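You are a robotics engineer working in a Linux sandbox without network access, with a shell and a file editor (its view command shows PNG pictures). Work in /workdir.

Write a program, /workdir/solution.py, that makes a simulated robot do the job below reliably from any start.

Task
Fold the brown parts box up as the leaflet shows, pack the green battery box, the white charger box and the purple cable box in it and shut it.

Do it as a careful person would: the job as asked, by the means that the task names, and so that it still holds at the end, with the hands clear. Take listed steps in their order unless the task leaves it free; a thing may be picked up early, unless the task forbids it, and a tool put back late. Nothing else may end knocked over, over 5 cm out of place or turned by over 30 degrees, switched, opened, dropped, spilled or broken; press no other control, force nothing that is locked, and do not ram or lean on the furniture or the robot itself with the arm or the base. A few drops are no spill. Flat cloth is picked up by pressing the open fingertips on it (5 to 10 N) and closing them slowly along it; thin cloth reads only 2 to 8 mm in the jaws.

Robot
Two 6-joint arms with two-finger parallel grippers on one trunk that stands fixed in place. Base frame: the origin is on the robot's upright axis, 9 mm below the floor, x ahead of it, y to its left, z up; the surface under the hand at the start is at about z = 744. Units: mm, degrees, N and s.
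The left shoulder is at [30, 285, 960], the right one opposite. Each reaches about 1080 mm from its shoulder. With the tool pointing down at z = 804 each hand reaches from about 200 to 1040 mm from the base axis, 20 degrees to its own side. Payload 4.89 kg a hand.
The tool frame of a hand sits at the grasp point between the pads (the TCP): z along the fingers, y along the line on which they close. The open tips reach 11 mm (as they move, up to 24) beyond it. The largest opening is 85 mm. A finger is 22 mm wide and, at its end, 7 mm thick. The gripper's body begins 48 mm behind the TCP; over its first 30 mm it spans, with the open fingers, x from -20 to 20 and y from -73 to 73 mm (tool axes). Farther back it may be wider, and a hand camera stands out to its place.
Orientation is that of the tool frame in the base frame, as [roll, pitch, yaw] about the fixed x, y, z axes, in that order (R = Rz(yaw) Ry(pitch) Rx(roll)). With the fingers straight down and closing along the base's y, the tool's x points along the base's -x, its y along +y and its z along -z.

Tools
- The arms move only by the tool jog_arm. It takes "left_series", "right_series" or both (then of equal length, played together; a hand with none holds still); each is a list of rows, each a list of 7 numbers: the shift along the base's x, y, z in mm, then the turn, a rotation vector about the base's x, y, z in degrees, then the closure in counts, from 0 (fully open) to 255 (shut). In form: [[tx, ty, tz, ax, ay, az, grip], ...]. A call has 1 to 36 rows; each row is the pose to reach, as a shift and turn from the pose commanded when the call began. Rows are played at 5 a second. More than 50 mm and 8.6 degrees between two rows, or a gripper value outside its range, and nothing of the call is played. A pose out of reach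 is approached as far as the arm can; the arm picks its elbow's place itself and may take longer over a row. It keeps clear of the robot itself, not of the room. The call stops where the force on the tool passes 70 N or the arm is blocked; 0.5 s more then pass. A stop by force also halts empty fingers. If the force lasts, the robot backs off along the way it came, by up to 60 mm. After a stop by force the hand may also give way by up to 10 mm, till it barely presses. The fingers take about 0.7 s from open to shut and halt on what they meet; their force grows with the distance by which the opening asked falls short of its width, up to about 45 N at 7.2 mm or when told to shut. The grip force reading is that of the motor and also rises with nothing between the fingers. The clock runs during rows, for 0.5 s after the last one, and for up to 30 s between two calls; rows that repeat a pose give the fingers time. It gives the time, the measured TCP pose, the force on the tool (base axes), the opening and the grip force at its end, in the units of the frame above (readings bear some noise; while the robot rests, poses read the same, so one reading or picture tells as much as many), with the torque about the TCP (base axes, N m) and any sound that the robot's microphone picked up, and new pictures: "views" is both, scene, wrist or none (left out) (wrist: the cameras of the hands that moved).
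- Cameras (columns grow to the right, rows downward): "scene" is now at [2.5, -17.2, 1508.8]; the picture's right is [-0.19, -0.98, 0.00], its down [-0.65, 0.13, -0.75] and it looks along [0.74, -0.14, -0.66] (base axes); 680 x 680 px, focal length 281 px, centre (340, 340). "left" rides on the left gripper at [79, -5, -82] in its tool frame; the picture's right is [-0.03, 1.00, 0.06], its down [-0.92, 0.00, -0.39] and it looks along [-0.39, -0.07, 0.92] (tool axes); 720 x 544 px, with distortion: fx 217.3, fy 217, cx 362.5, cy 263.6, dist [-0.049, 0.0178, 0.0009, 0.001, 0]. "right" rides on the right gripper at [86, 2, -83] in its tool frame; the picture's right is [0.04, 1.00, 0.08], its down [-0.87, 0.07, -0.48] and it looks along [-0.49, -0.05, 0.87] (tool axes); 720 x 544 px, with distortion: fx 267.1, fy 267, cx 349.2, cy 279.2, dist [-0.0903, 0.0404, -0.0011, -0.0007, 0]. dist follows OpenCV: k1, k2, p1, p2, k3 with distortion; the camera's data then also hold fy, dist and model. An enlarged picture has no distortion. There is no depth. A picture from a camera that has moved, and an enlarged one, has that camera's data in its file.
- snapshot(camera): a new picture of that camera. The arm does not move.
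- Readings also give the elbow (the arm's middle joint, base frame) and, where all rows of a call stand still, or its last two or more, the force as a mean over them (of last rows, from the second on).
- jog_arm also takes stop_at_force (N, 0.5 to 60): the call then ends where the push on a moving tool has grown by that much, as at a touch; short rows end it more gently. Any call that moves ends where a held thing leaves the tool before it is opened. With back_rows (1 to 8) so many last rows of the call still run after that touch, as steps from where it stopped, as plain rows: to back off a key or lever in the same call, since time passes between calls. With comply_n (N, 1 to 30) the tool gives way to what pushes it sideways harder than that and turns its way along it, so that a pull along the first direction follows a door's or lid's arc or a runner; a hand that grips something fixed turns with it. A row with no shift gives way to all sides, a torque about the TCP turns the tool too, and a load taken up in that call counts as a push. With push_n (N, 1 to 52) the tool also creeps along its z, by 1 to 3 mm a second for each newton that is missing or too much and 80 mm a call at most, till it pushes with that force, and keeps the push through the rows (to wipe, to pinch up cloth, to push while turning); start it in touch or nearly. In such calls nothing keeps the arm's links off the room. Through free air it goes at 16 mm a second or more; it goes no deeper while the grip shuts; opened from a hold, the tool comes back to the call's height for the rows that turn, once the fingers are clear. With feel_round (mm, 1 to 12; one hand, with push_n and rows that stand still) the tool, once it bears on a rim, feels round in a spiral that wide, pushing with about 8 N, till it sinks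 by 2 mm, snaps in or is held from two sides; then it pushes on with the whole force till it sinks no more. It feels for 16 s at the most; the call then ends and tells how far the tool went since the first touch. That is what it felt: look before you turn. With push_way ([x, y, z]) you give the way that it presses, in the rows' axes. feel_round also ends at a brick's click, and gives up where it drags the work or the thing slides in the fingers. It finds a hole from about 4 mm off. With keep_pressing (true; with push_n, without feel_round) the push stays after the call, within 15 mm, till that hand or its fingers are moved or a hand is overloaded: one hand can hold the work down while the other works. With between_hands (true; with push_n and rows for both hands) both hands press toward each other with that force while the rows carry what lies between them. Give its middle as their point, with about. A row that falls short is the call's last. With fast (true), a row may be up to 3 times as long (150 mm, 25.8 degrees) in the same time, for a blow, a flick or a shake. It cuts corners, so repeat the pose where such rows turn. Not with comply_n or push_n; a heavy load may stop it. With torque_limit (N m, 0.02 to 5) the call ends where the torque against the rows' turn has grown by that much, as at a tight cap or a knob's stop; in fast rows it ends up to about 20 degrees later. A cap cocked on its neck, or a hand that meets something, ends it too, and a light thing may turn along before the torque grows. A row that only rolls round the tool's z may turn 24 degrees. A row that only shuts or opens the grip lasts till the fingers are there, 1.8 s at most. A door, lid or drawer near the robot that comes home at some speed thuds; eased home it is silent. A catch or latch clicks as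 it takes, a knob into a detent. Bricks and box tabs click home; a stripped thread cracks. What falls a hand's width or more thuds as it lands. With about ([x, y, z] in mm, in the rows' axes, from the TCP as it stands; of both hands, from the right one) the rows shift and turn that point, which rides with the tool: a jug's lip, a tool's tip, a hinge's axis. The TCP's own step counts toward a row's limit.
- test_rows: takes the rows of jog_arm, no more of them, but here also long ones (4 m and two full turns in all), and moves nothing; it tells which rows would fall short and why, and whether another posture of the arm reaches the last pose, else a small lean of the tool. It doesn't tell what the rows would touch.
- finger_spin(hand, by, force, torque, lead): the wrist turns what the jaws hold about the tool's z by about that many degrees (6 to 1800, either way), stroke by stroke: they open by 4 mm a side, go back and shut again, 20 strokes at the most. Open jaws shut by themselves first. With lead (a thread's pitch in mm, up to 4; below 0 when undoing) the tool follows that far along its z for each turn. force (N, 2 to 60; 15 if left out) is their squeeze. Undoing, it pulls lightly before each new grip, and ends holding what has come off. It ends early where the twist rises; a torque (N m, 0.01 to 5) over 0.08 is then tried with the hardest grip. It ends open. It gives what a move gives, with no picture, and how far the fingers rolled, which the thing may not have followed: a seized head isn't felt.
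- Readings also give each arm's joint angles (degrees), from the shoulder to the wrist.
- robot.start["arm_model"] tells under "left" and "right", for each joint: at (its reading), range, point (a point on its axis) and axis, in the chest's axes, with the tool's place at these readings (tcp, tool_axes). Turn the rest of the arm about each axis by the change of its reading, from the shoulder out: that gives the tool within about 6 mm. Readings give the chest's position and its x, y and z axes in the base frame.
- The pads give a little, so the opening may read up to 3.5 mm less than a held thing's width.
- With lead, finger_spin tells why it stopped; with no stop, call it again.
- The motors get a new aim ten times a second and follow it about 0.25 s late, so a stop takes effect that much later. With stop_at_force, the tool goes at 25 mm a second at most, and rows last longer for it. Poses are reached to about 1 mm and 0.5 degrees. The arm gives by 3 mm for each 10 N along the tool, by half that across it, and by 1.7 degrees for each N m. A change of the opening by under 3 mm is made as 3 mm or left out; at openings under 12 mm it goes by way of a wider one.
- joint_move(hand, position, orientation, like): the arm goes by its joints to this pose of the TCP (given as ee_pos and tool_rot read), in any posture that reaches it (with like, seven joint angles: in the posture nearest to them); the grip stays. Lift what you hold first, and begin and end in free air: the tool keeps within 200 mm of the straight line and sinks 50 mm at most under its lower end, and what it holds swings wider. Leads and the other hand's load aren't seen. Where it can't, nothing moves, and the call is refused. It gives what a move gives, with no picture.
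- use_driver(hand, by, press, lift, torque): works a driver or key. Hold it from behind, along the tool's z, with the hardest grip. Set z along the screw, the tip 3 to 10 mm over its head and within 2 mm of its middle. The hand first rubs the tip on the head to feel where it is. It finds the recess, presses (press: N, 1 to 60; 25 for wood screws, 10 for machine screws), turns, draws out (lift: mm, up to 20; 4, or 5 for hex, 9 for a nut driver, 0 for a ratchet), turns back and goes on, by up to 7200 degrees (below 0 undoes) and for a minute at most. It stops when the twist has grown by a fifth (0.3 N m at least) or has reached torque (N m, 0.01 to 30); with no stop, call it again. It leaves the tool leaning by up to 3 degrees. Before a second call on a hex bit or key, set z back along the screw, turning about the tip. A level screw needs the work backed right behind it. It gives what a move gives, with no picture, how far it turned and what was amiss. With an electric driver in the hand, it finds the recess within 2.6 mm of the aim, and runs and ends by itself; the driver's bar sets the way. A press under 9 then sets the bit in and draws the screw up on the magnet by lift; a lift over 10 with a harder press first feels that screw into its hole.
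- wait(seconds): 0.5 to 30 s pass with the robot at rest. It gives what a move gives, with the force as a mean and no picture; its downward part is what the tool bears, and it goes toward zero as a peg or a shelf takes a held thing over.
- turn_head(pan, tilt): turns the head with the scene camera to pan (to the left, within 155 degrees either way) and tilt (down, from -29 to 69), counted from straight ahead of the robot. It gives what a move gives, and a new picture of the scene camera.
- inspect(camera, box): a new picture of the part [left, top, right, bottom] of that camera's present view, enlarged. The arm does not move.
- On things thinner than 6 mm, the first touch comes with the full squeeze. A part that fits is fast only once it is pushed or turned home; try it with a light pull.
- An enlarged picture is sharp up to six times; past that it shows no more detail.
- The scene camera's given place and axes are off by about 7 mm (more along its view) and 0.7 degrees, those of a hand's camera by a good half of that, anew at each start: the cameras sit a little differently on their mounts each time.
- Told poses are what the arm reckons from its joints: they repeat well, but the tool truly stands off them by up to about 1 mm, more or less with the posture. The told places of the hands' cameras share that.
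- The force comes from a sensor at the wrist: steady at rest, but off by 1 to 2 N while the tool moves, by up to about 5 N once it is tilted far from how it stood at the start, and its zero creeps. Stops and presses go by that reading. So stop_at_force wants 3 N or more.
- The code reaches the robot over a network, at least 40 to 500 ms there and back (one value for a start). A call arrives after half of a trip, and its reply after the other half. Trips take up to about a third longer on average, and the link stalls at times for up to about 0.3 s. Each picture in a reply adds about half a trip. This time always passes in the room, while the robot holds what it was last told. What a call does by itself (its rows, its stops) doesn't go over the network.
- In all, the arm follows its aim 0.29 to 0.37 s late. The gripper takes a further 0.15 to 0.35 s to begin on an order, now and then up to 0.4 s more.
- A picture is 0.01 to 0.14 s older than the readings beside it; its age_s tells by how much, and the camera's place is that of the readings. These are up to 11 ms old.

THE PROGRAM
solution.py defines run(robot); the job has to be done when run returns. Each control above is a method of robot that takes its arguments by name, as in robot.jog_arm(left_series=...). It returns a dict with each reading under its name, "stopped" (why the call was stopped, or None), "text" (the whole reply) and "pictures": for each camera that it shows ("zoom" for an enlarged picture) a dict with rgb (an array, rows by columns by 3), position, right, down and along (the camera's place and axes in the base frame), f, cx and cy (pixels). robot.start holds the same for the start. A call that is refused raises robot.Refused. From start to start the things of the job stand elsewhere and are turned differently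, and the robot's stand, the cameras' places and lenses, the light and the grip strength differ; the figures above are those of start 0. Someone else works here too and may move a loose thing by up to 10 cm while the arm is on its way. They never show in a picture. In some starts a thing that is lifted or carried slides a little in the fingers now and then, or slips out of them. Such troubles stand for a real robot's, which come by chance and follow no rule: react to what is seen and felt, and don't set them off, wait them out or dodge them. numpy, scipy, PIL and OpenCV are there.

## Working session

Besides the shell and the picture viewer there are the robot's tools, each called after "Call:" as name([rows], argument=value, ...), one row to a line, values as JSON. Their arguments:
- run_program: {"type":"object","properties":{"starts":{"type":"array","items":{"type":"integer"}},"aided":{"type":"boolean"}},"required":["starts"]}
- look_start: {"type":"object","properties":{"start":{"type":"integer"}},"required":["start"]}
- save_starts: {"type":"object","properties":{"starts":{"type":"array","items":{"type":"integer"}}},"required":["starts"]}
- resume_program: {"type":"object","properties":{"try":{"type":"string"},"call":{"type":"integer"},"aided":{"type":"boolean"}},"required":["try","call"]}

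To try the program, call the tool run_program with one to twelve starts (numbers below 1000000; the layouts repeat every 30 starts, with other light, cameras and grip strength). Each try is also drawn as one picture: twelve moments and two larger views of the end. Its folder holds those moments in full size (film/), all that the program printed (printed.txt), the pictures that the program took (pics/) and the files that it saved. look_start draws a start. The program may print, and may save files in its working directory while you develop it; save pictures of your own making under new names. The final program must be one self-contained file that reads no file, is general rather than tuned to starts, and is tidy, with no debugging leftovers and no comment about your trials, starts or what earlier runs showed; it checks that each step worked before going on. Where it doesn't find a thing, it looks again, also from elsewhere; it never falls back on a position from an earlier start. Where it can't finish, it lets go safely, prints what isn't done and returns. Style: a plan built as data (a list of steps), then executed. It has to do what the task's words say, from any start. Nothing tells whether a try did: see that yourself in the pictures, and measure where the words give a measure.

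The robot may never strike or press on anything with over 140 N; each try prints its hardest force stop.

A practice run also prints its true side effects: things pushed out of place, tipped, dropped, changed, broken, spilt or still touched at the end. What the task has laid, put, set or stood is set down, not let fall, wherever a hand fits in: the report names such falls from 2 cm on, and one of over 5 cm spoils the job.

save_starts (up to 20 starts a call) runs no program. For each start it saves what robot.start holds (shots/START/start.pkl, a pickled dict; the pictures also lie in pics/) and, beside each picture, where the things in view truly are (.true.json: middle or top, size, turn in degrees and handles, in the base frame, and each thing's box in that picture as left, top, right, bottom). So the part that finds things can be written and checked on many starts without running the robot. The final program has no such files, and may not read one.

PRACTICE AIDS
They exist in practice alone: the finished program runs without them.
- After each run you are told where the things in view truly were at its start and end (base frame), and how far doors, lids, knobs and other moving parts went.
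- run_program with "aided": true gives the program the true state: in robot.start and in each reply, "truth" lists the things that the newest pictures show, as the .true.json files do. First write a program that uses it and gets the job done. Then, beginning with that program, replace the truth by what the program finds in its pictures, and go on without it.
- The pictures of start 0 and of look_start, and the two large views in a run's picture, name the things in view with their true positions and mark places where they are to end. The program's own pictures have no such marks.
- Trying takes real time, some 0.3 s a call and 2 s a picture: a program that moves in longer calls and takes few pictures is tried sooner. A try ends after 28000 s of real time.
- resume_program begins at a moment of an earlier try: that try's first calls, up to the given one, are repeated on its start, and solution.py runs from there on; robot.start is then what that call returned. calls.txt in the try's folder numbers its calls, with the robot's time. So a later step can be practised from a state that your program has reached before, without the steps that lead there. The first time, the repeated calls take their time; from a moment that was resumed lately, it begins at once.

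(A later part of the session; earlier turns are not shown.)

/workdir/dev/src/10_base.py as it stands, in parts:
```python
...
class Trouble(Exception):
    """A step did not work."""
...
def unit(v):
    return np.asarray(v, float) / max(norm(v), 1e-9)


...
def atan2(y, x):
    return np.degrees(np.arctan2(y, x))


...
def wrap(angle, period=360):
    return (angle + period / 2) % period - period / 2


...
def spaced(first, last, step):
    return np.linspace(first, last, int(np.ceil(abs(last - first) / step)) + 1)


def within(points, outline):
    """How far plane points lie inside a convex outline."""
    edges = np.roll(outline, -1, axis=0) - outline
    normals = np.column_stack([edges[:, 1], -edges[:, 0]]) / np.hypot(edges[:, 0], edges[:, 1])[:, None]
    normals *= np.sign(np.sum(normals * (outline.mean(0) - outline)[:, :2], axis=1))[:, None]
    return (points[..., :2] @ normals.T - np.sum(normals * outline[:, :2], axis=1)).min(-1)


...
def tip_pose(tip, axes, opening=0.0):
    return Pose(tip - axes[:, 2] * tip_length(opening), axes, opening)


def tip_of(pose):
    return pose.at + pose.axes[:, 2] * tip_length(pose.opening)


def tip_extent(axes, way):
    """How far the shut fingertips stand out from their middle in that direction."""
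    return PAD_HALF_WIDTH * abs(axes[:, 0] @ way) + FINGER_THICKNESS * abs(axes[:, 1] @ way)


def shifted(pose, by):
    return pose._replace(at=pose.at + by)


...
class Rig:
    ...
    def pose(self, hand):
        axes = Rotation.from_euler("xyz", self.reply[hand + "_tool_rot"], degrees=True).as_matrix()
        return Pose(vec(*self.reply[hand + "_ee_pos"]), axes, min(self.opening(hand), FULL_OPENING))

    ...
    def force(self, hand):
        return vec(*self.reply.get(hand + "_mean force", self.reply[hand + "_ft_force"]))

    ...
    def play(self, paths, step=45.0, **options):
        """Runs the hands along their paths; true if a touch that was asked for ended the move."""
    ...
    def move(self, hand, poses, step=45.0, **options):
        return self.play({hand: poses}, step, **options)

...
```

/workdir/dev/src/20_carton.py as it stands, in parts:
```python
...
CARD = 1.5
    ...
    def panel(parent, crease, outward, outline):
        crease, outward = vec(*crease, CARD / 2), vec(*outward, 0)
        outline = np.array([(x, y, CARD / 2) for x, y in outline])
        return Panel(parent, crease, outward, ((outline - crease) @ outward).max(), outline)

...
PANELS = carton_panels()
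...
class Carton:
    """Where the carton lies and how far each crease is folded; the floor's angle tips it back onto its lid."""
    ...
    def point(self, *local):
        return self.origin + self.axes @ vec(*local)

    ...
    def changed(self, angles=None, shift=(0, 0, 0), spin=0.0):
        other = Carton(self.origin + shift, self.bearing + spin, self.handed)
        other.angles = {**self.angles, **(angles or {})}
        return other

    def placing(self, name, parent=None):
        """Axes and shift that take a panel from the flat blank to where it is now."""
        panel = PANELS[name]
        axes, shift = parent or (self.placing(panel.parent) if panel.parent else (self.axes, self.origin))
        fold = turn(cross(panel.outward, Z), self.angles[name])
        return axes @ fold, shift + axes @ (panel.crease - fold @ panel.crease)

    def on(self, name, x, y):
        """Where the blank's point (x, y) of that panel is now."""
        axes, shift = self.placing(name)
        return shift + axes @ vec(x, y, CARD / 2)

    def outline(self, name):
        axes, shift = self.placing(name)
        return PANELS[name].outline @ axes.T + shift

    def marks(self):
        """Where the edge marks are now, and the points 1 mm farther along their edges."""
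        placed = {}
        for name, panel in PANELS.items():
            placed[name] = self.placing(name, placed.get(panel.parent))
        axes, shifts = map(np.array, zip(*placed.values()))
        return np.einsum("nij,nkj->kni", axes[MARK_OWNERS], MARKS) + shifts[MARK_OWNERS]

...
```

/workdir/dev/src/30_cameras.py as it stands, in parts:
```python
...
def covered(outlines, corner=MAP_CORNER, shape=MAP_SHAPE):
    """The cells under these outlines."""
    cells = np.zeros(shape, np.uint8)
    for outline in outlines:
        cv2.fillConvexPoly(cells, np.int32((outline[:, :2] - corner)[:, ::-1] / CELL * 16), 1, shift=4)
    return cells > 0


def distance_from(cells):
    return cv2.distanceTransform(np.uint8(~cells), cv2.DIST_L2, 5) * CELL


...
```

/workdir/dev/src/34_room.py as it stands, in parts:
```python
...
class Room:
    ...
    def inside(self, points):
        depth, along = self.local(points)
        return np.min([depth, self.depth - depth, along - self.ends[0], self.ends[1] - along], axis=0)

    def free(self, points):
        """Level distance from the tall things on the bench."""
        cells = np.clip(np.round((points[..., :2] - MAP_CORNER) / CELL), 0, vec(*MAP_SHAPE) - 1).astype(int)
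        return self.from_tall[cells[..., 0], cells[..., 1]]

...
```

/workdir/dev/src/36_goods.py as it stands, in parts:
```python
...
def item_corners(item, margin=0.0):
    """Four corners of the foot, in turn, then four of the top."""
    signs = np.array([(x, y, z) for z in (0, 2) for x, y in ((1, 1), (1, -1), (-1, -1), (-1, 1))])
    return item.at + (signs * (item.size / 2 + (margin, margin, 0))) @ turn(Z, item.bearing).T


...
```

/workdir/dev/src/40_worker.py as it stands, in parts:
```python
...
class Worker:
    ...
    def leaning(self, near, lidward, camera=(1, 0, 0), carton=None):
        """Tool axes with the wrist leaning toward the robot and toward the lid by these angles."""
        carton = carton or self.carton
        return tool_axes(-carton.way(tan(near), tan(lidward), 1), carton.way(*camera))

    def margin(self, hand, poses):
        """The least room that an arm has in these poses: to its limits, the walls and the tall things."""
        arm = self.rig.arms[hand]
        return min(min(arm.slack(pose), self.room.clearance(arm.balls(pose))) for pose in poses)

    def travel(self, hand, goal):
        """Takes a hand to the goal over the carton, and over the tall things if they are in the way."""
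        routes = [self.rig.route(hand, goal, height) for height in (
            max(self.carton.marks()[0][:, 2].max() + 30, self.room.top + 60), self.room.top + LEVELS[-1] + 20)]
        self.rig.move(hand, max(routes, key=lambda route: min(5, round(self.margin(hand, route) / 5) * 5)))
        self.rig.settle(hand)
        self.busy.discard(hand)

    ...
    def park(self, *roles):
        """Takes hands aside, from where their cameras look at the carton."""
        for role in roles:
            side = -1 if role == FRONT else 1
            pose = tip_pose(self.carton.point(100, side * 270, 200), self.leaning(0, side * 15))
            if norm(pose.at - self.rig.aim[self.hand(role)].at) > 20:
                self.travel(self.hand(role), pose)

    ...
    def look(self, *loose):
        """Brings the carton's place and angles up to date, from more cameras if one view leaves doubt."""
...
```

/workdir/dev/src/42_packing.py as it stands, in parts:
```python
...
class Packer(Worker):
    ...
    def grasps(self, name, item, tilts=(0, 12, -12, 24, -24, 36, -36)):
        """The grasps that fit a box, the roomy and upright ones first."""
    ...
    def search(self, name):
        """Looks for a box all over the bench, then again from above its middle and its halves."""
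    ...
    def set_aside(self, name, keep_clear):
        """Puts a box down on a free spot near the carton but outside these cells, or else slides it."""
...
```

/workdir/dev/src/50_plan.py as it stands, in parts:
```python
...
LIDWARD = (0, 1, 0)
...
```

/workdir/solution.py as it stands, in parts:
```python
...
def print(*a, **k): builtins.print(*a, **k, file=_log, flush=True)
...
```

```bash
cd /workdir && cat dev/hooks.py dev/build.py dev/dry.py dev/lib.py
```

```text
# ======================= DEV HOOKS
import builtins, pickle, base64, traceback, time
np.set_printoptions(precision=1, suppress=True, linewidth=220)
_log = open('log.txt', 'w')
def print(*a, **k): builtins.print(*a, **k, file=_log, flush=True)
class Counting:
    def __init__(s, r, n): s._r = r; s.n = n; s.start = r.start; s.Refused = r.Refused
    def __getattr__(s, k):
        f = getattr(s._r, k)
        def call(**kw):
            s.n += 1; r = f(**kw)
            for key in r:
                if key not in KNOWN and 'joints allow' not in key and 'mean force' not in key and 'times; it' not in key: print('   NOTE', s.n, key, r[key])
            if r.get('stopped') and 'stop_at_force' not in kw: print('   STOP', s.n, r['stopped'])
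            return r
        return call
KNOWN = set('stopped text time pictures truth arm_model'.split() + ['chest position', 'chest axes', 'head pan, tilt'] + [h + '_' + k for h in HANDS for k in ('ee_pos', 'tool_rot', 'ft_force', 'ft_torque', 'grip_width', 'finger_force', 'joint angles', 'elbow')])
SHOWN = {}
def ints(v): return ','.join(str(int(round(x))) for x in v)
def truth_of(r): return {x['name'].replace('brown parts box ', ''): x for x in r.get('truth', [])}
def dev_name(job, k):
    a, b = ('near', 'far') if job.carton.handed > 0 else ('far', 'near')
    return k.replace('right', a).replace('left', b).replace('lid wing', 'wing').replace('lid flap', 'flap')
def dev_shot(job, half=260, centre=(0, 70, 30)):
    c = job.scene; d = job.carton.point(*centre) - c['position']; z = d @ c['along']
    u, v, h = d @ c['right'] / z * c['f'] + c['cx'], d @ c['down'] / z * c['f'] + c['cy'], half / z * c['f']
    return job.robot.inspect(camera='scene', box=[int(u - h), int(v - h), int(u + h), int(v + h)])
def dev_mark(job, tag='  mark'):
    if not DEVMARKS or job.carton is None: return
    T = truth_of(dev_shot(job))
    for h in DEVMARKS[1:]: T.update(truth_of(job.robot.snapshot(camera=job.hand(h))))
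    b = T.get('brown parts box'); c = job.carton
    off = c.local(vec(*b['centre'])) if b else None
    print(tag, job.robot.n, f"t{job.rig.reply['time']:.0f}", 'off', b and ints([*(off - (0, 0, .8)), wrap(b['yaw'] + 90 - c.bearing), b['tilt']]), 'Ff', ints(job.rig.force(job.front_hand) @ c.axes), 'Fb', ints(job.rig.force(job.back_hand) @ c.axes), f'w{job.rig.opening(job.front_hand):.1f}',
          ' '.join(f"{''.join(w[0] + 'g' * (w == 'wing') for w in dev_name(job, k).split()) if ' ' in dev_name(job, k) else dev_name(job, k)}={v['now']:.0f}" for k, v in sorted(T.items()) if 'now' in v and abs(v['now'] - SHOWN.get(k, 0)) > .9 and not SHOWN.update({k: v['now']})))
    return T
def dev_locate(job, T=None):
    T = T or truth_of(dev_shot(job, 330))
    b = T['brown parts box']; bearing = b['yaw'] + 90
    if job.carton is None:
        job.carton = Carton([*b['centre'][:2], job.table], bearing, 1 if sin(bearing) < 0 else -1)
    job.carton.origin[:2] = b['centre'][:2]; job.carton.bearing = bearing
    for k, v in T.items():
        if 'now' in v: job.carton.angles[dev_name(job, k)] = v['now']
def dev_survey(job):
    T = truth_of(job.robot.start); job.table = T['brown parts box']['foot_top_z'][0] + 0.2; job.T0 = T
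    job.scene = {k: v for k, v in job.robot.start['pictures']['scene'].items() if k != 'rgb'}
    dev_locate(job, T)
def dev_bring(job):
    goal = Carton([607 + 74, 20, job.table], -88, 1)
    for _ in range(3):
        job.drag(goal); dev_locate(job); print('drag err', job.carton.origin - goal.origin, wrap(job.carton.bearing - goal.bearing))
        if norm(job.carton.origin - goal.origin) < 5 and abs(wrap(job.carton.bearing - goal.bearing)) < 1.5: break
Job.mark = dev_mark
if TRUTH: Job.locate = dev_locate; Job.survey = dev_survey; Job.bring = dev_bring
def run(robot):
    first = 0
    if STATE:
        first, n, d, rd = pickle.loads(base64.b64decode(STATE)); robot = Counting(robot, n)
        job = Job.__new__(Job); job.__dict__.update(thaw(d)); job.rig = Rig.__new__(Rig); job.rig.__dict__.update(thaw(rd)); job.robot = job.rig.robot = robot
    else:
        robot = Counting(robot, 0); job = Job(robot)
    for i in range(first, len(PLAN)):
        name = PLAN[i][0]
        try: PLAN[i][1](job)
        except Exception as e: print(repr(e) if isinstance(e, Trouble) else traceback.format_exc()[-700:]); dev_mark(job, 'FAIL'); return
        dev_mark(job, f'[{i} {name}]')
        pickle.dump((i + 1, robot.n, freeze({k: v for k, v in job.__dict__.items() if k not in ('robot', 'rig')}), freeze({k: ({a: b for a, b in v.items() if a != 'pictures'} if k == 'reply' else v) for k, v in job.rig.__dict__.items() if k != 'robot'})), open(f'state{i}.pkl', 'wb'))
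        if name == STOP: break
def freeze(o):
    if isinstance(o, tuple) and hasattr(o, '_fields'): return ('__nt', type(o).__name__, [freeze(v) for v in o])
    if isinstance(o, dict): return {k: freeze(v) for k, v in o.items()}
    if isinstance(o, list): return [freeze(v) for v in o]
    if type(o).__name__ in globals() and hasattr(o, '__dict__'): return ('__ob', type(o).__name__, freeze({k: v for k, v in o.__dict__.items() if k not in ('robot', 'rig')}))
    return o
def thaw(o):
    if isinstance(o, tuple) and len(o) == 3 and isinstance(o[0], str) and o[0] == '__nt': return globals()[o[1]](*[thaw(v) for v in o[2]])
    if isinstance(o, tuple) and len(o) == 3 and isinstance(o[0], str) and o[0] == '__ob':
        c = globals()[o[1]]; x = c.__new__(c); x.__dict__.update(thaw(o[2])); return x
    if isinstance(o, dict): return {k: thaw(v) for k, v in o.items()}
    if isinstance(o, list): return [thaw(v) for v in o]
    return o
#!/usr/bin/env python3
"""build.py [--final] [--resume RUN STEP] [--stop NAME] [--marks scene,front,back|none] [--truth] [--extra file]"""
import argparse,glob,base64,pickle
a=argparse.ArgumentParser(); a.add_argument('--final',action='store_true'); a.add_argument('--truth',action='store_true'); a.add_argument('--resume',nargs=2); a.add_argument('--stop'); a.add_argument('--marks',default='scene'); a.add_argument('--extra')
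a=a.parse_args()
s=''.join(open(f).read() for f in sorted(glob.glob('/workdir/dev/src/*.py')))
if not a.final:
    st=None
    if a.resume:
        d=glob.glob(f'/workdir/runs/{a.resume[0]}*')[0]; raw=open(f'{d}/state{a.resume[1]}.pkl','rb').read(); st=base64.b64encode(raw).decode()
        print('resume',d.split('/')[-1],'call',pickle.loads(raw)[1])
    s+=f"\nSTATE={st!r}\nSTOP={a.stop!r}\nTRUTH={a.truth}\nMARKS={[] if a.marks=='none' else a.marks.split(',')}\n"+open('/workdir/dev/hooks.py').read()
    if a.extra: s+=open(a.extra).read()
compile(s,'solution.py','exec'); open('/workdir/solution.py','w').write(s)
"""dry.py: kinematic dry run of solution.py (dev build), reporting clearances"""
import sys,pickle,numpy as np,os,builtins
os.makedirs('/tmp/dry',exist_ok=True); os.chdir('/tmp/dry')
G={'__name__':'s'}; exec(open('/workdir/solution.py').read(),G); globals().update({k:v for k,v in G.items() if k[0]!='_' and k not in('print','run')})
G['print']=builtins.print
def boxes(o):
    """(centre, half) in tool axes from the fingertips"""
    B=[]; h=o/2; d=24-tip_length(o)
    def add(x0,x1,y0,y1,b0,b1,both=False):
        for s in ((1,-1) if both else (1,)): B.append(((x0+x1)/2,s*(y0+y1)/2,-(b0+b1)/2,(x1-x0)/2,(y1-y0)/2,(b1-b0)/2))
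    add(-11,11,h,h+7,0,38,1); add(-7.5,7.5,h,h+12.5,7,45,1)
    for b in np.arange(43,91,6): add(-14-4*(b>55),14+4*(b>55),h*max(0,1-(b-43)/30),np.interp(b+3,(48,91),(h+27,61+h*.28)),b-d*(b-43)/48,b+6-d*(b-37)/48,1)
    add(-20,20,-63,63,91-d,105-d); add(-20,20,-45,45,105-d,125-d); add(-38,38,-40,40,125-d,270-d); add(-54,-30,-20,20,107-d,144-d); add(67,97,-15,15,105-d,140-d); add(20,70,-6,6,120-d,135-d)
    return np.array(B)
def dist(pose,P):
    B=boxes(pose.opening); q=(P-tip_of(pose))@pose.axes; e=np.abs(q[:,None]-B[:,:3])-B[:,3:]
    return (np.linalg.norm(np.maximum(e,0),axis=2)+np.minimum(e.max(2),0)).min(0)
def cloud(pose):
    B=boxes(pose.opening); g=np.array([(a,b,c) for a in(-1,0,1) for b in(-1,-.5,0,.5,1) for c in(-1,-.5,0,.5,1)])
    return (B[:,None,:3]+g*B[:,None,3:]).reshape(-1,3)@pose.axes.T+tip_of(pose)
GRID={}
for n,p in PANELS.items():
    o=p.outline; g=np.array([(x,y,CARD/2) for x in np.arange(o[:,0].min(),o[:,0].max(),7) for y in np.arange(o[:,1].min(),o[:,1].max(),7)]); g=g[within(g,o)>0]
    GRID[n]=np.vstack([g]+[np.linspace(a,b,int(norm(b-a)/3)+2) for a,b in zip(o,np.roll(o,1,0))])
REP={}
def note(k,v,info=''):
    if v<REP.get(k,(1e9,))[0]: REP[k]=(v,info)
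def check(tag,pose,c,skip=(),info=''):
    for n in PANELS:
        A,s=c.placing(n); d=dist(pose,GRID[n]@A.T+s)
        if n in skip: d=d[4:]
        note(f'{tag}/{n}',d.min(),info)
class Fake:
    Refused=Exception
    def __init__(s): s.start=pickle.load(open(f'/workdir/shots/{os.environ.get("S",0)}/start.pkl','rb'))
J=[None]; CLOCK=[0]
def play(rig,paths,step=45.,**o):
    j=J[0]; rows={h:rig.rows(h,p,step) for h,p in paths.items()}; CLOCK[0]+=max(map(len,rows.values()))*.2+.8
    for h,R in rows.items():
        role='F' if h==j.front_hand else 'B'; other=cloud(rig.aim[HANDS[h=='left']])
        for p in R:
            note(role+' slack',rig.arms[h].slack(p),ints(rig.arms[h].solve(p)[0])); sk=rig.arms[h].solve(p)[2]
            note(role+' room',650-abs(sk[2,1])-60)
            if len(rows)==1: note('hands',dist(p,other).min(),ints(j.carton.local(tip_of(p))))
            q=j.carton.local(cloud(p)[300:]); q=q[q[:,0]<EDGE]
            if len(q): note(role+' table',q[:,2].min())
            if TRAVEL[0] and p is not R[0]: check(role+' travel',p,j.carton,info=ints(j.carton.local(tip_of(p))))
        rig.aim[h]=R[-1]
    return False
EDGE=75; TRAVEL=[0]
Rig.play=play; Rig.settle=lambda s,h:None; Rig.rest=lambda s,t=0:None; Rig.force=lambda s,h:vec(0,0,0)
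def wrapf(name,f): old=getattr(Job,name); setattr(Job,name,lambda *a,**k:f(old,*a,**k))
def trav(old,*a,**k): TRAVEL[0]=1; old(*a,**k); TRAVEL[0]=0
wrapf('travel',trav)
def hold(old,j,*a,**k):
    try: old(j,*a,**k)
    except Trouble: pass
    h=j.hand(a[0]); p=j.rig.aim[h]; j.rig.aim[h]=shifted(p,Z*(j.table+CARD+tip_extent(p.axes,Z)-tip_of(p)[2])); check('hold',j.rig.aim[h],j.carton,('floor','lid','front wall','far side'))
wrapf('hold',hold)
def bear(old,j,c,name,*a,**k):
    p=old(j,c,name,*a,**k); check('push',p,c,(name,),f'{c.angles[name]:.0f}')
    for h in HANDS:
        if tip_of(j.rig.aim[h])[2]<j.table+11 and abs(j.carton.local(tip_of(j.rig.aim[h]))[0])<40: check('hold',j.rig.aim[h],c,('floor','lid','front wall'),f'{c.angles[name]:.0f}')
    return p
wrapf('bearing_on',bear)
def mark(j,tag='  '):
    if tag[0]==' ': return
    print(tag,f't{CLOCK[0]:.0f}','; '.join(f'{k} {v:.0f}@{i}' for k,(v,i) in REP.items() if v<(20 if k=='hands' else 8))); REP.clear()
G['dev_mark']=mark; Job.mark=mark; Job.locate=lambda j,*a,**k:None
for i,(n,f) in enumerate(G['PLAN']): G['PLAN'][i]=(n,lambda j,f=f:(J.__setitem__(0,j),f(j)))
G['run'](Fake())
import glob,pickle,json,time,sys
for f in sorted(glob.glob('/workdir/dev/src/*.py')): exec(compile(open(f).read(),f,'exec'),globals())
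np.set_printoptions(precision=1,suppress=True,linewidth=200)
class FakeRobot:
    Refused=KeyError
    def __init__(s,start): s.start=start
def shot(s):
    st=pickle.load(open(f'/workdir/shots/{s}/start.pkl','rb')); T={}
    for f in glob.glob(f'/workdir/shots/{s}/pics/*.true.json'): T.update({t['name']:t for t in json.load(open(f))['things']})
    return Rig(FakeRobot(st)),st,T
def show(ims,cols,w=None):
    ims=[np.uint8(np.clip(i*255. if i.dtype!=np.uint8 else i,0,255)) for i in ims]; ims=[np.dstack([i]*3) if i.ndim==2 else i for i in ims]
    w=w or ims[0].shape[1]; h=int(ims[0].shape[0]*w/ims[0].shape[1]); ims=[cv2.resize(i,(w,h),interpolation=cv2.INTER_AREA) for i in ims]
    ims+=[ims[0]*0]*(-len(ims)%cols); cv2.imwrite('/workdir/dev/v.png',np.vstack([np.hstack(ims[i:i+cols]) for i in range(0,len(ims),cols)])[...,::-1])
def survey_data(s):
    rig,st,T=shot(s); D=pickle.load(open(f'/workdir/runs/026_start{s}/data.pkl','rb')); out=[]
    for d in D:
        if d[0]=='touch': touch=d[1]; continue
        rig.reply=d[3]; v=View(d[2],d[1],rig); v.tag=d[0]; v.rgb=d[2]['rgb']; out.append(v); T.update(d[4])
    return rig,out,T,touch
SURVEYS=(1,4,7,10,17,20,25)
import os
def calibrated(s):
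    rig,V,T,touch=survey_data(s); f=f'/tmp/cal{s}.pkl'
    if not os.path.exists(f):
        c,_=spot_blank(V[:3],740); c.origin[2]=touch-2; c,m=calibrate([v for v in V if v.tag in('look','zoom')],c,True); pickle.dump((c.origin,c.bearing,m),open(f,'wb'))
    o,b,m=pickle.load(open(f,'rb'))
    for v in V: v.mounted(m[v.camera])
    return rig,V,T,Carton(o,b,1 if sin(b)<0 else -1)
def overlay(v,c,rgb=None):
    im=np.uint8(255*((v.rgb if rgb is None else rgb)/255)**.75); p=c.marks()[0]
    for q in v.pixels(p[~c.hides(p,v.at)]): cv2.circle(im,tuple(np.int32(np.clip(q,-99,9999)*8)),10,(255,0,0),-1,cv2.LINE_AA,3)
    return im
def start_balls(rig): return np.vstack([rig.arms[h].balls(rig.aim[h]) for h in HANDS])
def item_err(it,b):
    if it is None: return 'NONE'
    k=int(b['size'][1]>b['size'][0]); return ','.join(f'{x:.0f}' for x in [*(it.at-b['centre'])[:2],wrap(it.bearing-b['yaw']-90*k,180),*(it.size[:2]-sorted(b['size'][:2])[::-1])])
```

```bash
cd /workdir && ls runs | tr '\n' ' '; echo; for r in 016 021 025; do echo == $r; cut -c1-200 runs/$r*/log.txt | tail -42; done; tail -22 runs/016*/calls.txt | cut -c1-160; ls runs/016*
```

```text
003_start0 004_start0 005_start0 006_start0 007_start0 008_start0 009_start0 010_start0 011_start0 012_start0 013_start0 014_start0 015_start0 016_start0 017_start0 018_start0 019_start0 020_start0 021_start0 022_start0 023_start0 024_start0 025_start0 026_start1 026_start10 026_start12 026_start17 026_start20 026_start25 026_start4 026_start7 
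== 016
  mark 115 t230 off 0,1,0,0,0 Ff 0,0,0 Fb 0,0,0 w24.5 fw=89 iw=96 ffe=90 fs=90 nbe=-6 nfe=90 ns=90 wt=77
   NOTE 117 taken 
  mark 120 t236 off 0,1,0,0,0 Ff -1,0,0 Fb 0,-1,0 w36.4 fbe=-11
44.1
  mark 122 t239 off -1,1,1,0,0 Ff 0,0,0 Fb 0,-1,0 w6.3 iw=106 ns=89 wt=74
44.6
  mark 124 t242 off -1,1,1,0,0 Ff 0,0,0 Fb 0,0,0 w6.3 
   NOTE 125 taken 
  mark 129 t247 off -1,0,0,0,0 Ff 0,0,-1 Fb 0,0,0 w36.0 iw=100 fs=89 wt=80
  mark 132 t253 off -1,0,0,0,0 Ff 0,0,3 Fb 0,0,0 w0.0 iw=97 wt=82
  mark 134 t255 off -1,0,0,0,0 Ff 1,-1,6 Fb 0,-1,0 w0.0 iw=92 wt=87
   NOTE 135 heard click, click
  mark 136 t257 off -1,0,0,0,0 Ff 2,-2,10 Fb 0,-1,0 w0.0 iw=91 wt=88
  mark 138 t259 off -1,0,0,0,0 Ff 4,-1,19 Fb 0,-1,0 w0.0 
  mark 140 t261 off -1,0,0,0,0 Ff 0,0,-1 Fb 0,-1,0 w0.0 
   NOTE 141 taken 
[12 exp] 143 t261 off -1,0,0,0,0 Ff 0,0,-1 Fb 0,-1,0 w0.0 
== 021
first 50.0
  mark 176 t346 off 0,0,0,0,0 Ff -2,1,0 Fb 0,0,1 w0.0 bw=30 fw=90 iw=91 fbe=92 fwg=1 fs=89 lid=-2 nbe=93 ns=89 wt=88
  mark 182 t358 off 5,7,36,2,27 Ff 1,-4,28 Fb -2,1,0 w0.0 bw=27 fwg=51 lid=0
  mark 184 t366 off 5,7,36,3,27 Ff 1,-3,28 Fb 0,-1,2 w0.0 fwg=168
[15 far_wing] 186 t370 off 5,7,36,3,27 Ff 1,-3,28 Fb 0,-1,1 w0.0 fwg=94
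  mark 191 t385 off 7,8,36,4,27 Ff -4,-1,26 Fb 0,0,2 w0.0 flap=167
[16 flap] 193 t389 off 7,8,36,4,27 Ff -4,-1,26 Fb 0,-1,1 w0.0 flap=94
  mark 198 t405 off 7,8,36,4,27 Ff -4,-1,26 Fb 0,-1,3 w0.0 nwg=160
[17 near_wing] 200 t408 off 7,8,36,4,27 Ff -4,-1,26 Fb -1,0,1 w0.0 nwg=90
  mark 202 t412 off 8,8,36,4,26 Ff -2,1,0 Fb -1,0,1 w0.0 
  mark 207 t430 off -75,5,2,-2,1 Ff -1,0,0 Fb 0,0,0 w0.0 bw=45 fbe=92 nwg=89
[18 rock_back] 211 t434 off 0,0,0,0,0 Ff -1,0,0 Fb 0,-1,-1 w0.0 bw=31
  mark 216 t451 off -1,1,0,0,0 Ff 0,0,0 Fb 0,0,2 w6.3 bw=90 iw=92 lid=18
  mark 221 t460 off -3,-158,0,0,0 Ff 0,0,0 Fb 0,0,1 w36.4 bw=36 lid=3 flap=98
  mark 223 t464 off 0,-209,8,0,6 Ff 0,0,0 Fb 0,0,2 w36.4 bw=31 flap=117 nbe=92
  mark 225 t467 off 2,-234,17,1,12 Ff 0,0,0 Fb 0,0,1 w36.4 flap=114
  mark 227 t469 off 3,-242,22,1,16 Ff 0,0,-1 Fb 0,0,1 w36.4 flap=95
  mark 229 t471 off 3,-241,23,1,16 Ff 0,0,0 Fb 0,-1,1 w36.4 
  mark 231 t474 off 3,-241,23,1,17 Ff 0,1,0 Fb 0,-1,1 w36.4 
  mark 233 t476 off 3,-241,24,1,18 Ff 0,1,-1 Fb 0,-1,1 w36.4 
[19 shut] 235 t479 off 3,-245,0,1,0 Ff 0,1,0 Fb 0,-1,0 w36.4 lid=2 flap=94
[20 body] 238 t485 off 3,-245,0,1,0 Ff -1,1,0 Fb 0,-1,1 w0.0 
== 025
green battery box 4 53.9 17.7
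green battery box [54.0, 113.0, 18.0] [ 0.9 -0.2 -0.6]
  mark 218 t453 off 0,0,0,0,0 Ff -1,0,0 Fb 0,-1,0 w0.0 bw=31 fw=90 iw=91 fbe=92 fwg=94 fs=89 lid=-1 nbe=92 nfe=90 ns=89 wt=88
purple cable box 4 34.6 16.4
purple cable box [35.0, 82.0, 19.0] [ 0.  -0.2 -0.8]
  mark 226 t473 off 0,0,0,0,0 Ff -1,0,0 Fb 0,0,0 w0.0 
white charger box 4 48.3 12.5
white charger box [49.0, 55.0, 23.0] [-0.4 -0.5  0. ]
  mark 235 t496 off 0,-2,0,-1,0 Ff 0,0,1 Fb 0,-1,0 w58.8 flap=52 nwg=89
[19 pack] 239 t502 off 0,0,0,0,0 Ff -1,0,0 Fb 0,-1,0 w0.0 
  mark 242 t510 off 1,1,0,0,0 Ff -2,-1,0 Fb 0,0,0 w70.0 
  mark 245 t523 off 1,1,0,0,0 Ff -2,0,0 Fb 0,0,2 w70.0 bw=90 lid=54
  mark 247 t525 off 1,1,0,0,0 Ff -2,1,0 Fb 0,0,2 w70.0 
  mark 250 t534 off 0,0,0,0,0 Ff 1,0,0 Fb 0,0,1 w47.9 lid=57
  mark 252 t538 off 1,0,0,0,0 Ff 0,1,0 Fb 0,0,1 w47.9 
  mark 254 t542 off 0,0,0,0,0 Ff 0,-4,3 Fb 0,4,1 w49.3 bw=87 lid=69 flap=99
  mark 256 t544 off 0,0,0,0,0 Ff -1,-3,2 Fb 0,3,1 w48.6 lid=76 flap=100
  mark 258 t547 off 0,0,0,0,0 Ff -1,-3,1 Fb 0,3,1 w48.3 bw=88 lid=80 flap=103
  mark 260 t551 off 1,-8,0,-1,0 Ff 0,-1,0 Fb 0,0,1 w47.9 fbe=89 lid=84 flap=93 nbe=89
  mark 262 t554 off 1,-8,0,-1,0 Ff 0,0,1 Fb 0,0,1 w47.9 lid=94 flap=86
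  mark 264 t557 off 1,-8,0,-1,0 Ff 0,0,-1 Fb 0,0,1 w47.9 
  mark 266 t560 off 1,-8,0,-1,0 Ff 0,0,-1 Fb 0,0,2 w47.9 
[20 shut] 268 t581 off 1,-8,0,-1,0 Ff 0,0,-1 Fb 0,0,2 w47.9 
122 239.4 s inspect
123 241.6 s wait
124 242.0 s inspect
125 242.7 s snapshot
126 243.3 s inspect
127 245.6 s jog_arm
128 247.4 s jog_arm
129 247.9 s inspect
130 251.0 s jog_arm
131 252.7 s jog_arm
132 253.1 s inspect
133 254.7 s jog_arm
134 255.1 s inspect
135 256.6 s jog_arm
136 257.1 s inspect
137 258.8 s jog_arm
138 259.2 s inspect
139 261.2 s jog_arm
140 261.7 s inspect
141 262.3 s snapshot
142 262.9 s inspect
143 263.5 s inspect
calls.txt
film
film.png
log.txt
pics
printed.txt
solution.py
state12.pkl
```

```bash
cd /workdir && tail -22 runs/016*/solution.py | cut -c1-260; cat runs/025*/printed.txt | tail -5; python3 - <<'E'
import json,glob
for s in (0,):
    for f in glob.glob(f'/workdir/shots/{s}/pics/*scene.true.json'):
        for t in json.load(open(f))['things'][:7]: print({k:v for k,v in t.items() if k!='box'})
        print([t['name'] for t in json.load(open(f))['things']])
E
nproc
```

```text
def exp(j):
    c, h = j.carton, j.front_hand
    j.unpinch('back'); j.mark()
    j.travel(j.back_hand, tip_pose(c.point(0, 20, 30), j.leaning(0, 40, (0, -1, 0)), 85) if False else tip_pose(c.point(0, 40, 45), j.leaning(0, 30, (0, 1, 0)), 85))
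    def look():
        r = j.robot.snapshot(camera=j.back_hand); cam = r['pictures'][j.back_hand]
        d = c.point(56, -74, 8) - cam['position']; z = d @ cam['along']; u, v = d @ cam['right'] / z * cam['f'] + cam['cx'], d @ cam['down'] / z * cam['f'] + cam['cy']
        j.robot.inspect(camera=j.back_hand, box=[int(u - 80), int(v - 60), int(u + 80), int(v + 60)])
    look()
    p = tip_pose(c.point(0, -77.2, 12), j.leaning(0, 0))
    j.travel(h, p._replace(opening=36)); j.mark()
    j.grip(h, 0); print(j.rig.reply[h + '_finger_force']); j.mark()
    j.rig.rest(1); print(j.rig.reply[h + '_finger_force']); j.mark()
    look()
    j.grip(h, 36); j.release('front', 60); j.mark()
    p = tip_pose(c.point(0, -76, 62), j.leaning(0, 0))
    j.rig.move(h, [p._replace(opening=36), p, p, p, p, p])
    for z in (54, 52, 49, 45):
        j.rig.move(h, [shifted(p, Z * (z - 62))], 3); j.mark()
    j.release('front', 60); j.mark()
    look()
PLAN[12:] = [('exp', exp)]
{'name': 'brown parts box', 'centre': [780.0, -43.0, 745.0], 'size': [202.0, 159.0, 2.0], 'yaw': -168.0, 'tilt': 0, 'foot_top_z': [744.0, 746.0]}
{'name': 'green battery box', 'centre': [773.0, -473.0, 753.0], 'size': [54.0, 113.0, 18.0], 'yaw': 139.0, 'tilt': 0, 'foot_top_z': [744.0, 762.0]}
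{'name': 'brown parts box inside', 'top': [780.0, -44.0, 746.0], 'size': [176.0, 126.0], 'yaw': -168.0}
{'name': 'white charger box', 'centre': [879.0, 243.0, 756.0], 'size': [49.0, 55.0, 23.0], 'yaw': -28.0, 'tilt': 0, 'foot_top_z': [744.0, 767.0]}
{'name': 'purple cable box', 'centre': [957.0, -370.0, 754.0], 'size': [35.0, 82.0, 19.0], 'yaw': 86.0, 'tilt': 0, 'foot_top_z': [744.0, 763.0]}
{'name': 'brown parts box right front ear', 'centre': [634.0, 35.0, 745.0], 'handles': [[633.0, 58.0, 745.0]], 'moves': 'turns', 'axis': [0.98, 0.21, 0.0], 'pivot': [639.0, 6.0, 745.0], 'now': -0.0, 'shut_open': [90.0, 0.0]}
{'name': 'brown parts box inner wall', 'centre': [746.0, 116.0, 745.0], 'handles': [[742.0, 133.0, 745.0]], 'moves': 'turns', 'axis': [0.98, 0.21, 0.0], 'pivot': [751.0, 91.0, 745.0], 'now': -0.0, 'shut_open': [90.0, 0.0]}
['brown parts box', 'green battery box', 'brown parts box inside', 'white charger box', 'purple cable box', 'brown parts box right front ear', 'brown parts box inner wall', 'brown parts box wall top', 'brown parts box right lid wing', 'brown parts box front wall', 'brown parts box right side', 'brown parts box lid flap', 'brown parts box right back ear', 'brown parts box lid']
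2
```

```bash
cd /workdir && cat > dev/src/44_folding.py <<'E'


# ---------------------------------------------------------------- folding

FOLDING_DEPTH = 55.0
PACKING_DEPTH = 126.0
WORK_ZONE = ((200, -235), (200, 375), (-205, 375), (-205, -235))
DRAG_POINTS = {FRONT: (-110, -50), BACK: (200, 110)}

# Fingertip place and lean of the poses in which the folding takes each arm farthest out.
OUTERMOST = {
    FRONT: [((-122, -20, 5), (0, -30)), ((140, -174, -8), (45, -30)), ((0, -150, 45), (0, -52)),
            ((100, -270, 200), (0, -15)), ((0, 195, 5), (10, -30)), ((-70, -90, 200), (0, -10))],
    BACK: [((-180, 247, 170), (0, 50)), ((135, 112, -12), (70, 0)), ((106, 312, -10), (50, 20)),
           ((-70, 300, 55), (0, 62, LIDWARD)), ((-175, 50, 70), (0, 28))],
}

# Edges of the shut fingers, from the fingertips, in the tool's axes.
FINGER_POINTS = np.array([(sx * x, sy * y, -back) for x, y, first in ((11, 7, 0), (7.5, 12, 7))
                          for back in np.arange(first, 45, 0.5) for sx in (-1, 1) for sy in (-1, 1)])

Hold = namedtuple("Hold", "role x y lean force")


def stages_between(first, last, step):
    spin = wrap(last.bearing - first.bearing)
    return [first.changed(shift=(last.origin - first.origin) * share, spin=spin * share)
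            for share in np.linspace(0, 1, int(first.apart(last) / step) + 2)]


def pressing(carton, x, y, lean):
    """Pose with the shut fingertips on a point of the card that lies on the bench."""
    axes = carton.leaning(*lean)
    return tip_pose(carton.point(x, y, CARD + tip_extent(axes, Z)), axes)


def pushing(carton, name, x, y, axes, bite):
    """Pose in which the shut fingers bear on a panel's outside at its edge point (x, y)."""
    placed = carton.placing(name)[0]
    out, normal, up = placed @ PANELS[name].outward, placed[:, 2], -axes[:, 2]
    if up @ normal > 0:
        along, above = unit([up @ out, up @ normal])
        out, normal = along * out + above * normal, along * normal - above * out
    return tip_pose(carton.on(name, x, y) - bite * out - normal * (CARD / 2 + tip_extent(axes, normal)), axes)


def bearing_on(carton, name, x, y, axes):
    """Pose with the fingertips behind a panel's point (x, y) and the fingers touching the panel."""
    placed = carton.placing(name)[0]
    points = FINGER_POINTS @ axes.T @ placed
    under = within(points + (x, y, 0), PANELS[name].outline) > 0
    return tip_pose(carton.on(name, x, y) - placed[:, 2] * (CARD / 2 + points[under, 2].max()), axes)


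def keyed(keys, value):
    """The other columns of a table where its first one has this value."""
    table = np.array(keys, float)
    return [np.interp(value, table[:, 0], column) for column in table[:, 1:].T]


def fold_path(carton, creases, keys):
    """Poses, by angle, that bend these creases together; a key is (angle, x, y, lean near, lean lidward)."""
    path = {}
    for angle in spaced(0, keys[-1][0], 5):
        x, y, *lean = keyed(keys, angle)
        bent = carton.changed(dict.fromkeys(creases, angle / len(creases)))
        path[angle] = bearing_on(bent, creases[-1], x, y, carton.leaning(*lean))
    return path


class Folder(Packer):
    """Folds the carton at the bench's edge, where the fingers get under what hangs over it."""

    def choose_spot(self):
        """Picks a place along the edge that leaves the arms room and needs little clearing and dragging."""
        room, c = self.room, self.carton

        def leeway(spot):
            return min(room.free(spot.marks()[0]).min(), *(
                self.margin(self.hand(role), [tip_pose(spot.point(*tip), spot.leaning(*lean)) for tip, lean in poses])
                for role, poses in OUTERMOST.items()))

        def worth(spot):
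            return min(leeway(spot), 35) - c.apart(spot) / 30 - 5 * len(self.lying_in(self.work_area(spot)))

        bearing = atan2(room.inward[1], room.inward[0]) - 90 * c.handed
        self.spot = max((Carton(room.point(FOLDING_DEPTH, along), bearing, c.handed)
                         for along in np.arange(room.ends[0] + 200, room.ends[1] - 200, 15)), key=worth)
        if leeway(self.spot) < -15:
            raise Trouble("there is no place at the bench's edge that both hands can work at")

    def work_area(self, spot):
        """The cells that the blank sweeps on its way to a spot, and those that the hands need there."""
        swept = covered(stage.outline(name) for stage in stages_between(self.carton, spot, 40) for name in PANELS)
        return (distance_from(swept) < 12) | covered([np.array([spot.point(x, y, 0) for x, y in WORK_ZONE])])

    def lying_in(self, cells):
        return [name for name, item in self.items.items() if (covered([item_corners(item)[:4]]) & cells).any()]

    def make_room(self):
        """Sets the boxes aside that lie where the blank and the hands have to go."""
        self.search(*USUAL_SIZES)
        for _ in range(8):
            area = self.work_area(self.spot)
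            names = self.lying_in(area)
            if not names:
                return
            self.set_aside(max(names, key=lambda name: len(self.grasps(name, self.items[name]))), area)
            self.park(FRONT, BACK)
            self.look()
        raise Trouble("the boxes still lie in the way")

    def riding(self, role, stages):
        """Poses in which a fingertip rides on the blank, with the bench under it and room for the arm."""
        def leeway(poses):
            ends = poses[0], poses[-1]
            return min(10, self.margin(self.hand(role), [*ends, shifted(ends[0], Z * HOVER)]),
                       *(self.room.inside(tip_of(pose)) - 8 for pose in ends))

        return max(([pressing(stage, x, y, (near, 15 * np.sign(y))) for stage in stages]
                    for y in DRAG_POINTS[role] for x in (30, 0, -40, -80) for near in (15, 35)), key=leeway)

    def drag(self):
        """Slides the flat blank to its spot with a fingertip of each hand."""
        for _ in range(8):
            before = self.carton
            if before.apart(self.spot) < 8:
                return
            paths = {self.hand(role): self.riding(role, stages_between(before, self.spot, 8)) for role in DRAG_POINTS}
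            for hand, path in paths.items():
                self.travel(hand, shifted(path[0], Z * HOVER))
            self.look()
            if before.apart(self.carton) > 15:
                self.make_room()
                continue
            sunk = {hand: self.press(hand, path[0], 7) for hand, path in paths.items()}
            self.rig.play({hand: [shifted(pose, sunk[hand]) for pose in [*path, path[-1]]]
                           + [shifted(path[-1], Z * up) for up in (8, HOVER)] for hand, path in paths.items()})
            self.look()
        raise Trouble("the blank does not come to the bench's edge")

    def press(self, hand, pose, force):
        """Bears down on the card; gives how far the aim then lies from the pose."""
        self.travel(hand, shifted(pose, Z * 12))
        zero = self.rig.force(hand)[2]
        self.rig.move(hand, [shifted(pose, -Z * force / 3)], 6)
        for _ in range(5):
            lack = force - (self.rig.force(hand)[2] - zero)
            if abs(lack) < 0.25 * force:
                return self.rig.aim[hand].at - pose.at
            self.rig.move(hand, [shifted(self.rig.aim[hand], -Z * np.clip(lack / 2.5, -6, 6))], 6)
        raise Trouble("the hand does not come to bear on the card")
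E
python3 - <<'E'
import re
print(open('/workdir/runs/025_start0/calls.txt').read()[:300])
E
ls runs/026_start1/pics | head -30; df -h /workdir | tail -1; du -sh runs
```

```text
1 0.2 s inspect
2 3.6 s jog_arm
3 5.3 s jog_arm
4 6.6 s jog_arm
5 9.8 s jog_arm
6 11.5 s jog_arm
7 12.8 s jog_arm
8 17.8 s jog_arm
9 19.5 s jog_arm
10 20.0 s inspect
11 22.2 s jog_arm
12 24.0 s jog_arm
13 25.2 s jog_arm
14 27.0 s jog_arm
15 28.7 s jog_arm
16 30.0 s jog_arm
17 31.9 s jog_arm
18 33.5 
000_left.json
000_left.png
000_right.json
000_right.png
000_scene.json
000_scene.png
002_left.json
002_left.png
003_right.json
003_right.png
006_left.json
006_left.png
007_right.json
007_right.png
008_zoom.json
008_zoom.png
016_left.json
016_left.png
021_right.json
021_right.png
026_right.json
026_right.png
/dev/vda        252G  1.9G   80G   3% /
386M	runs
```

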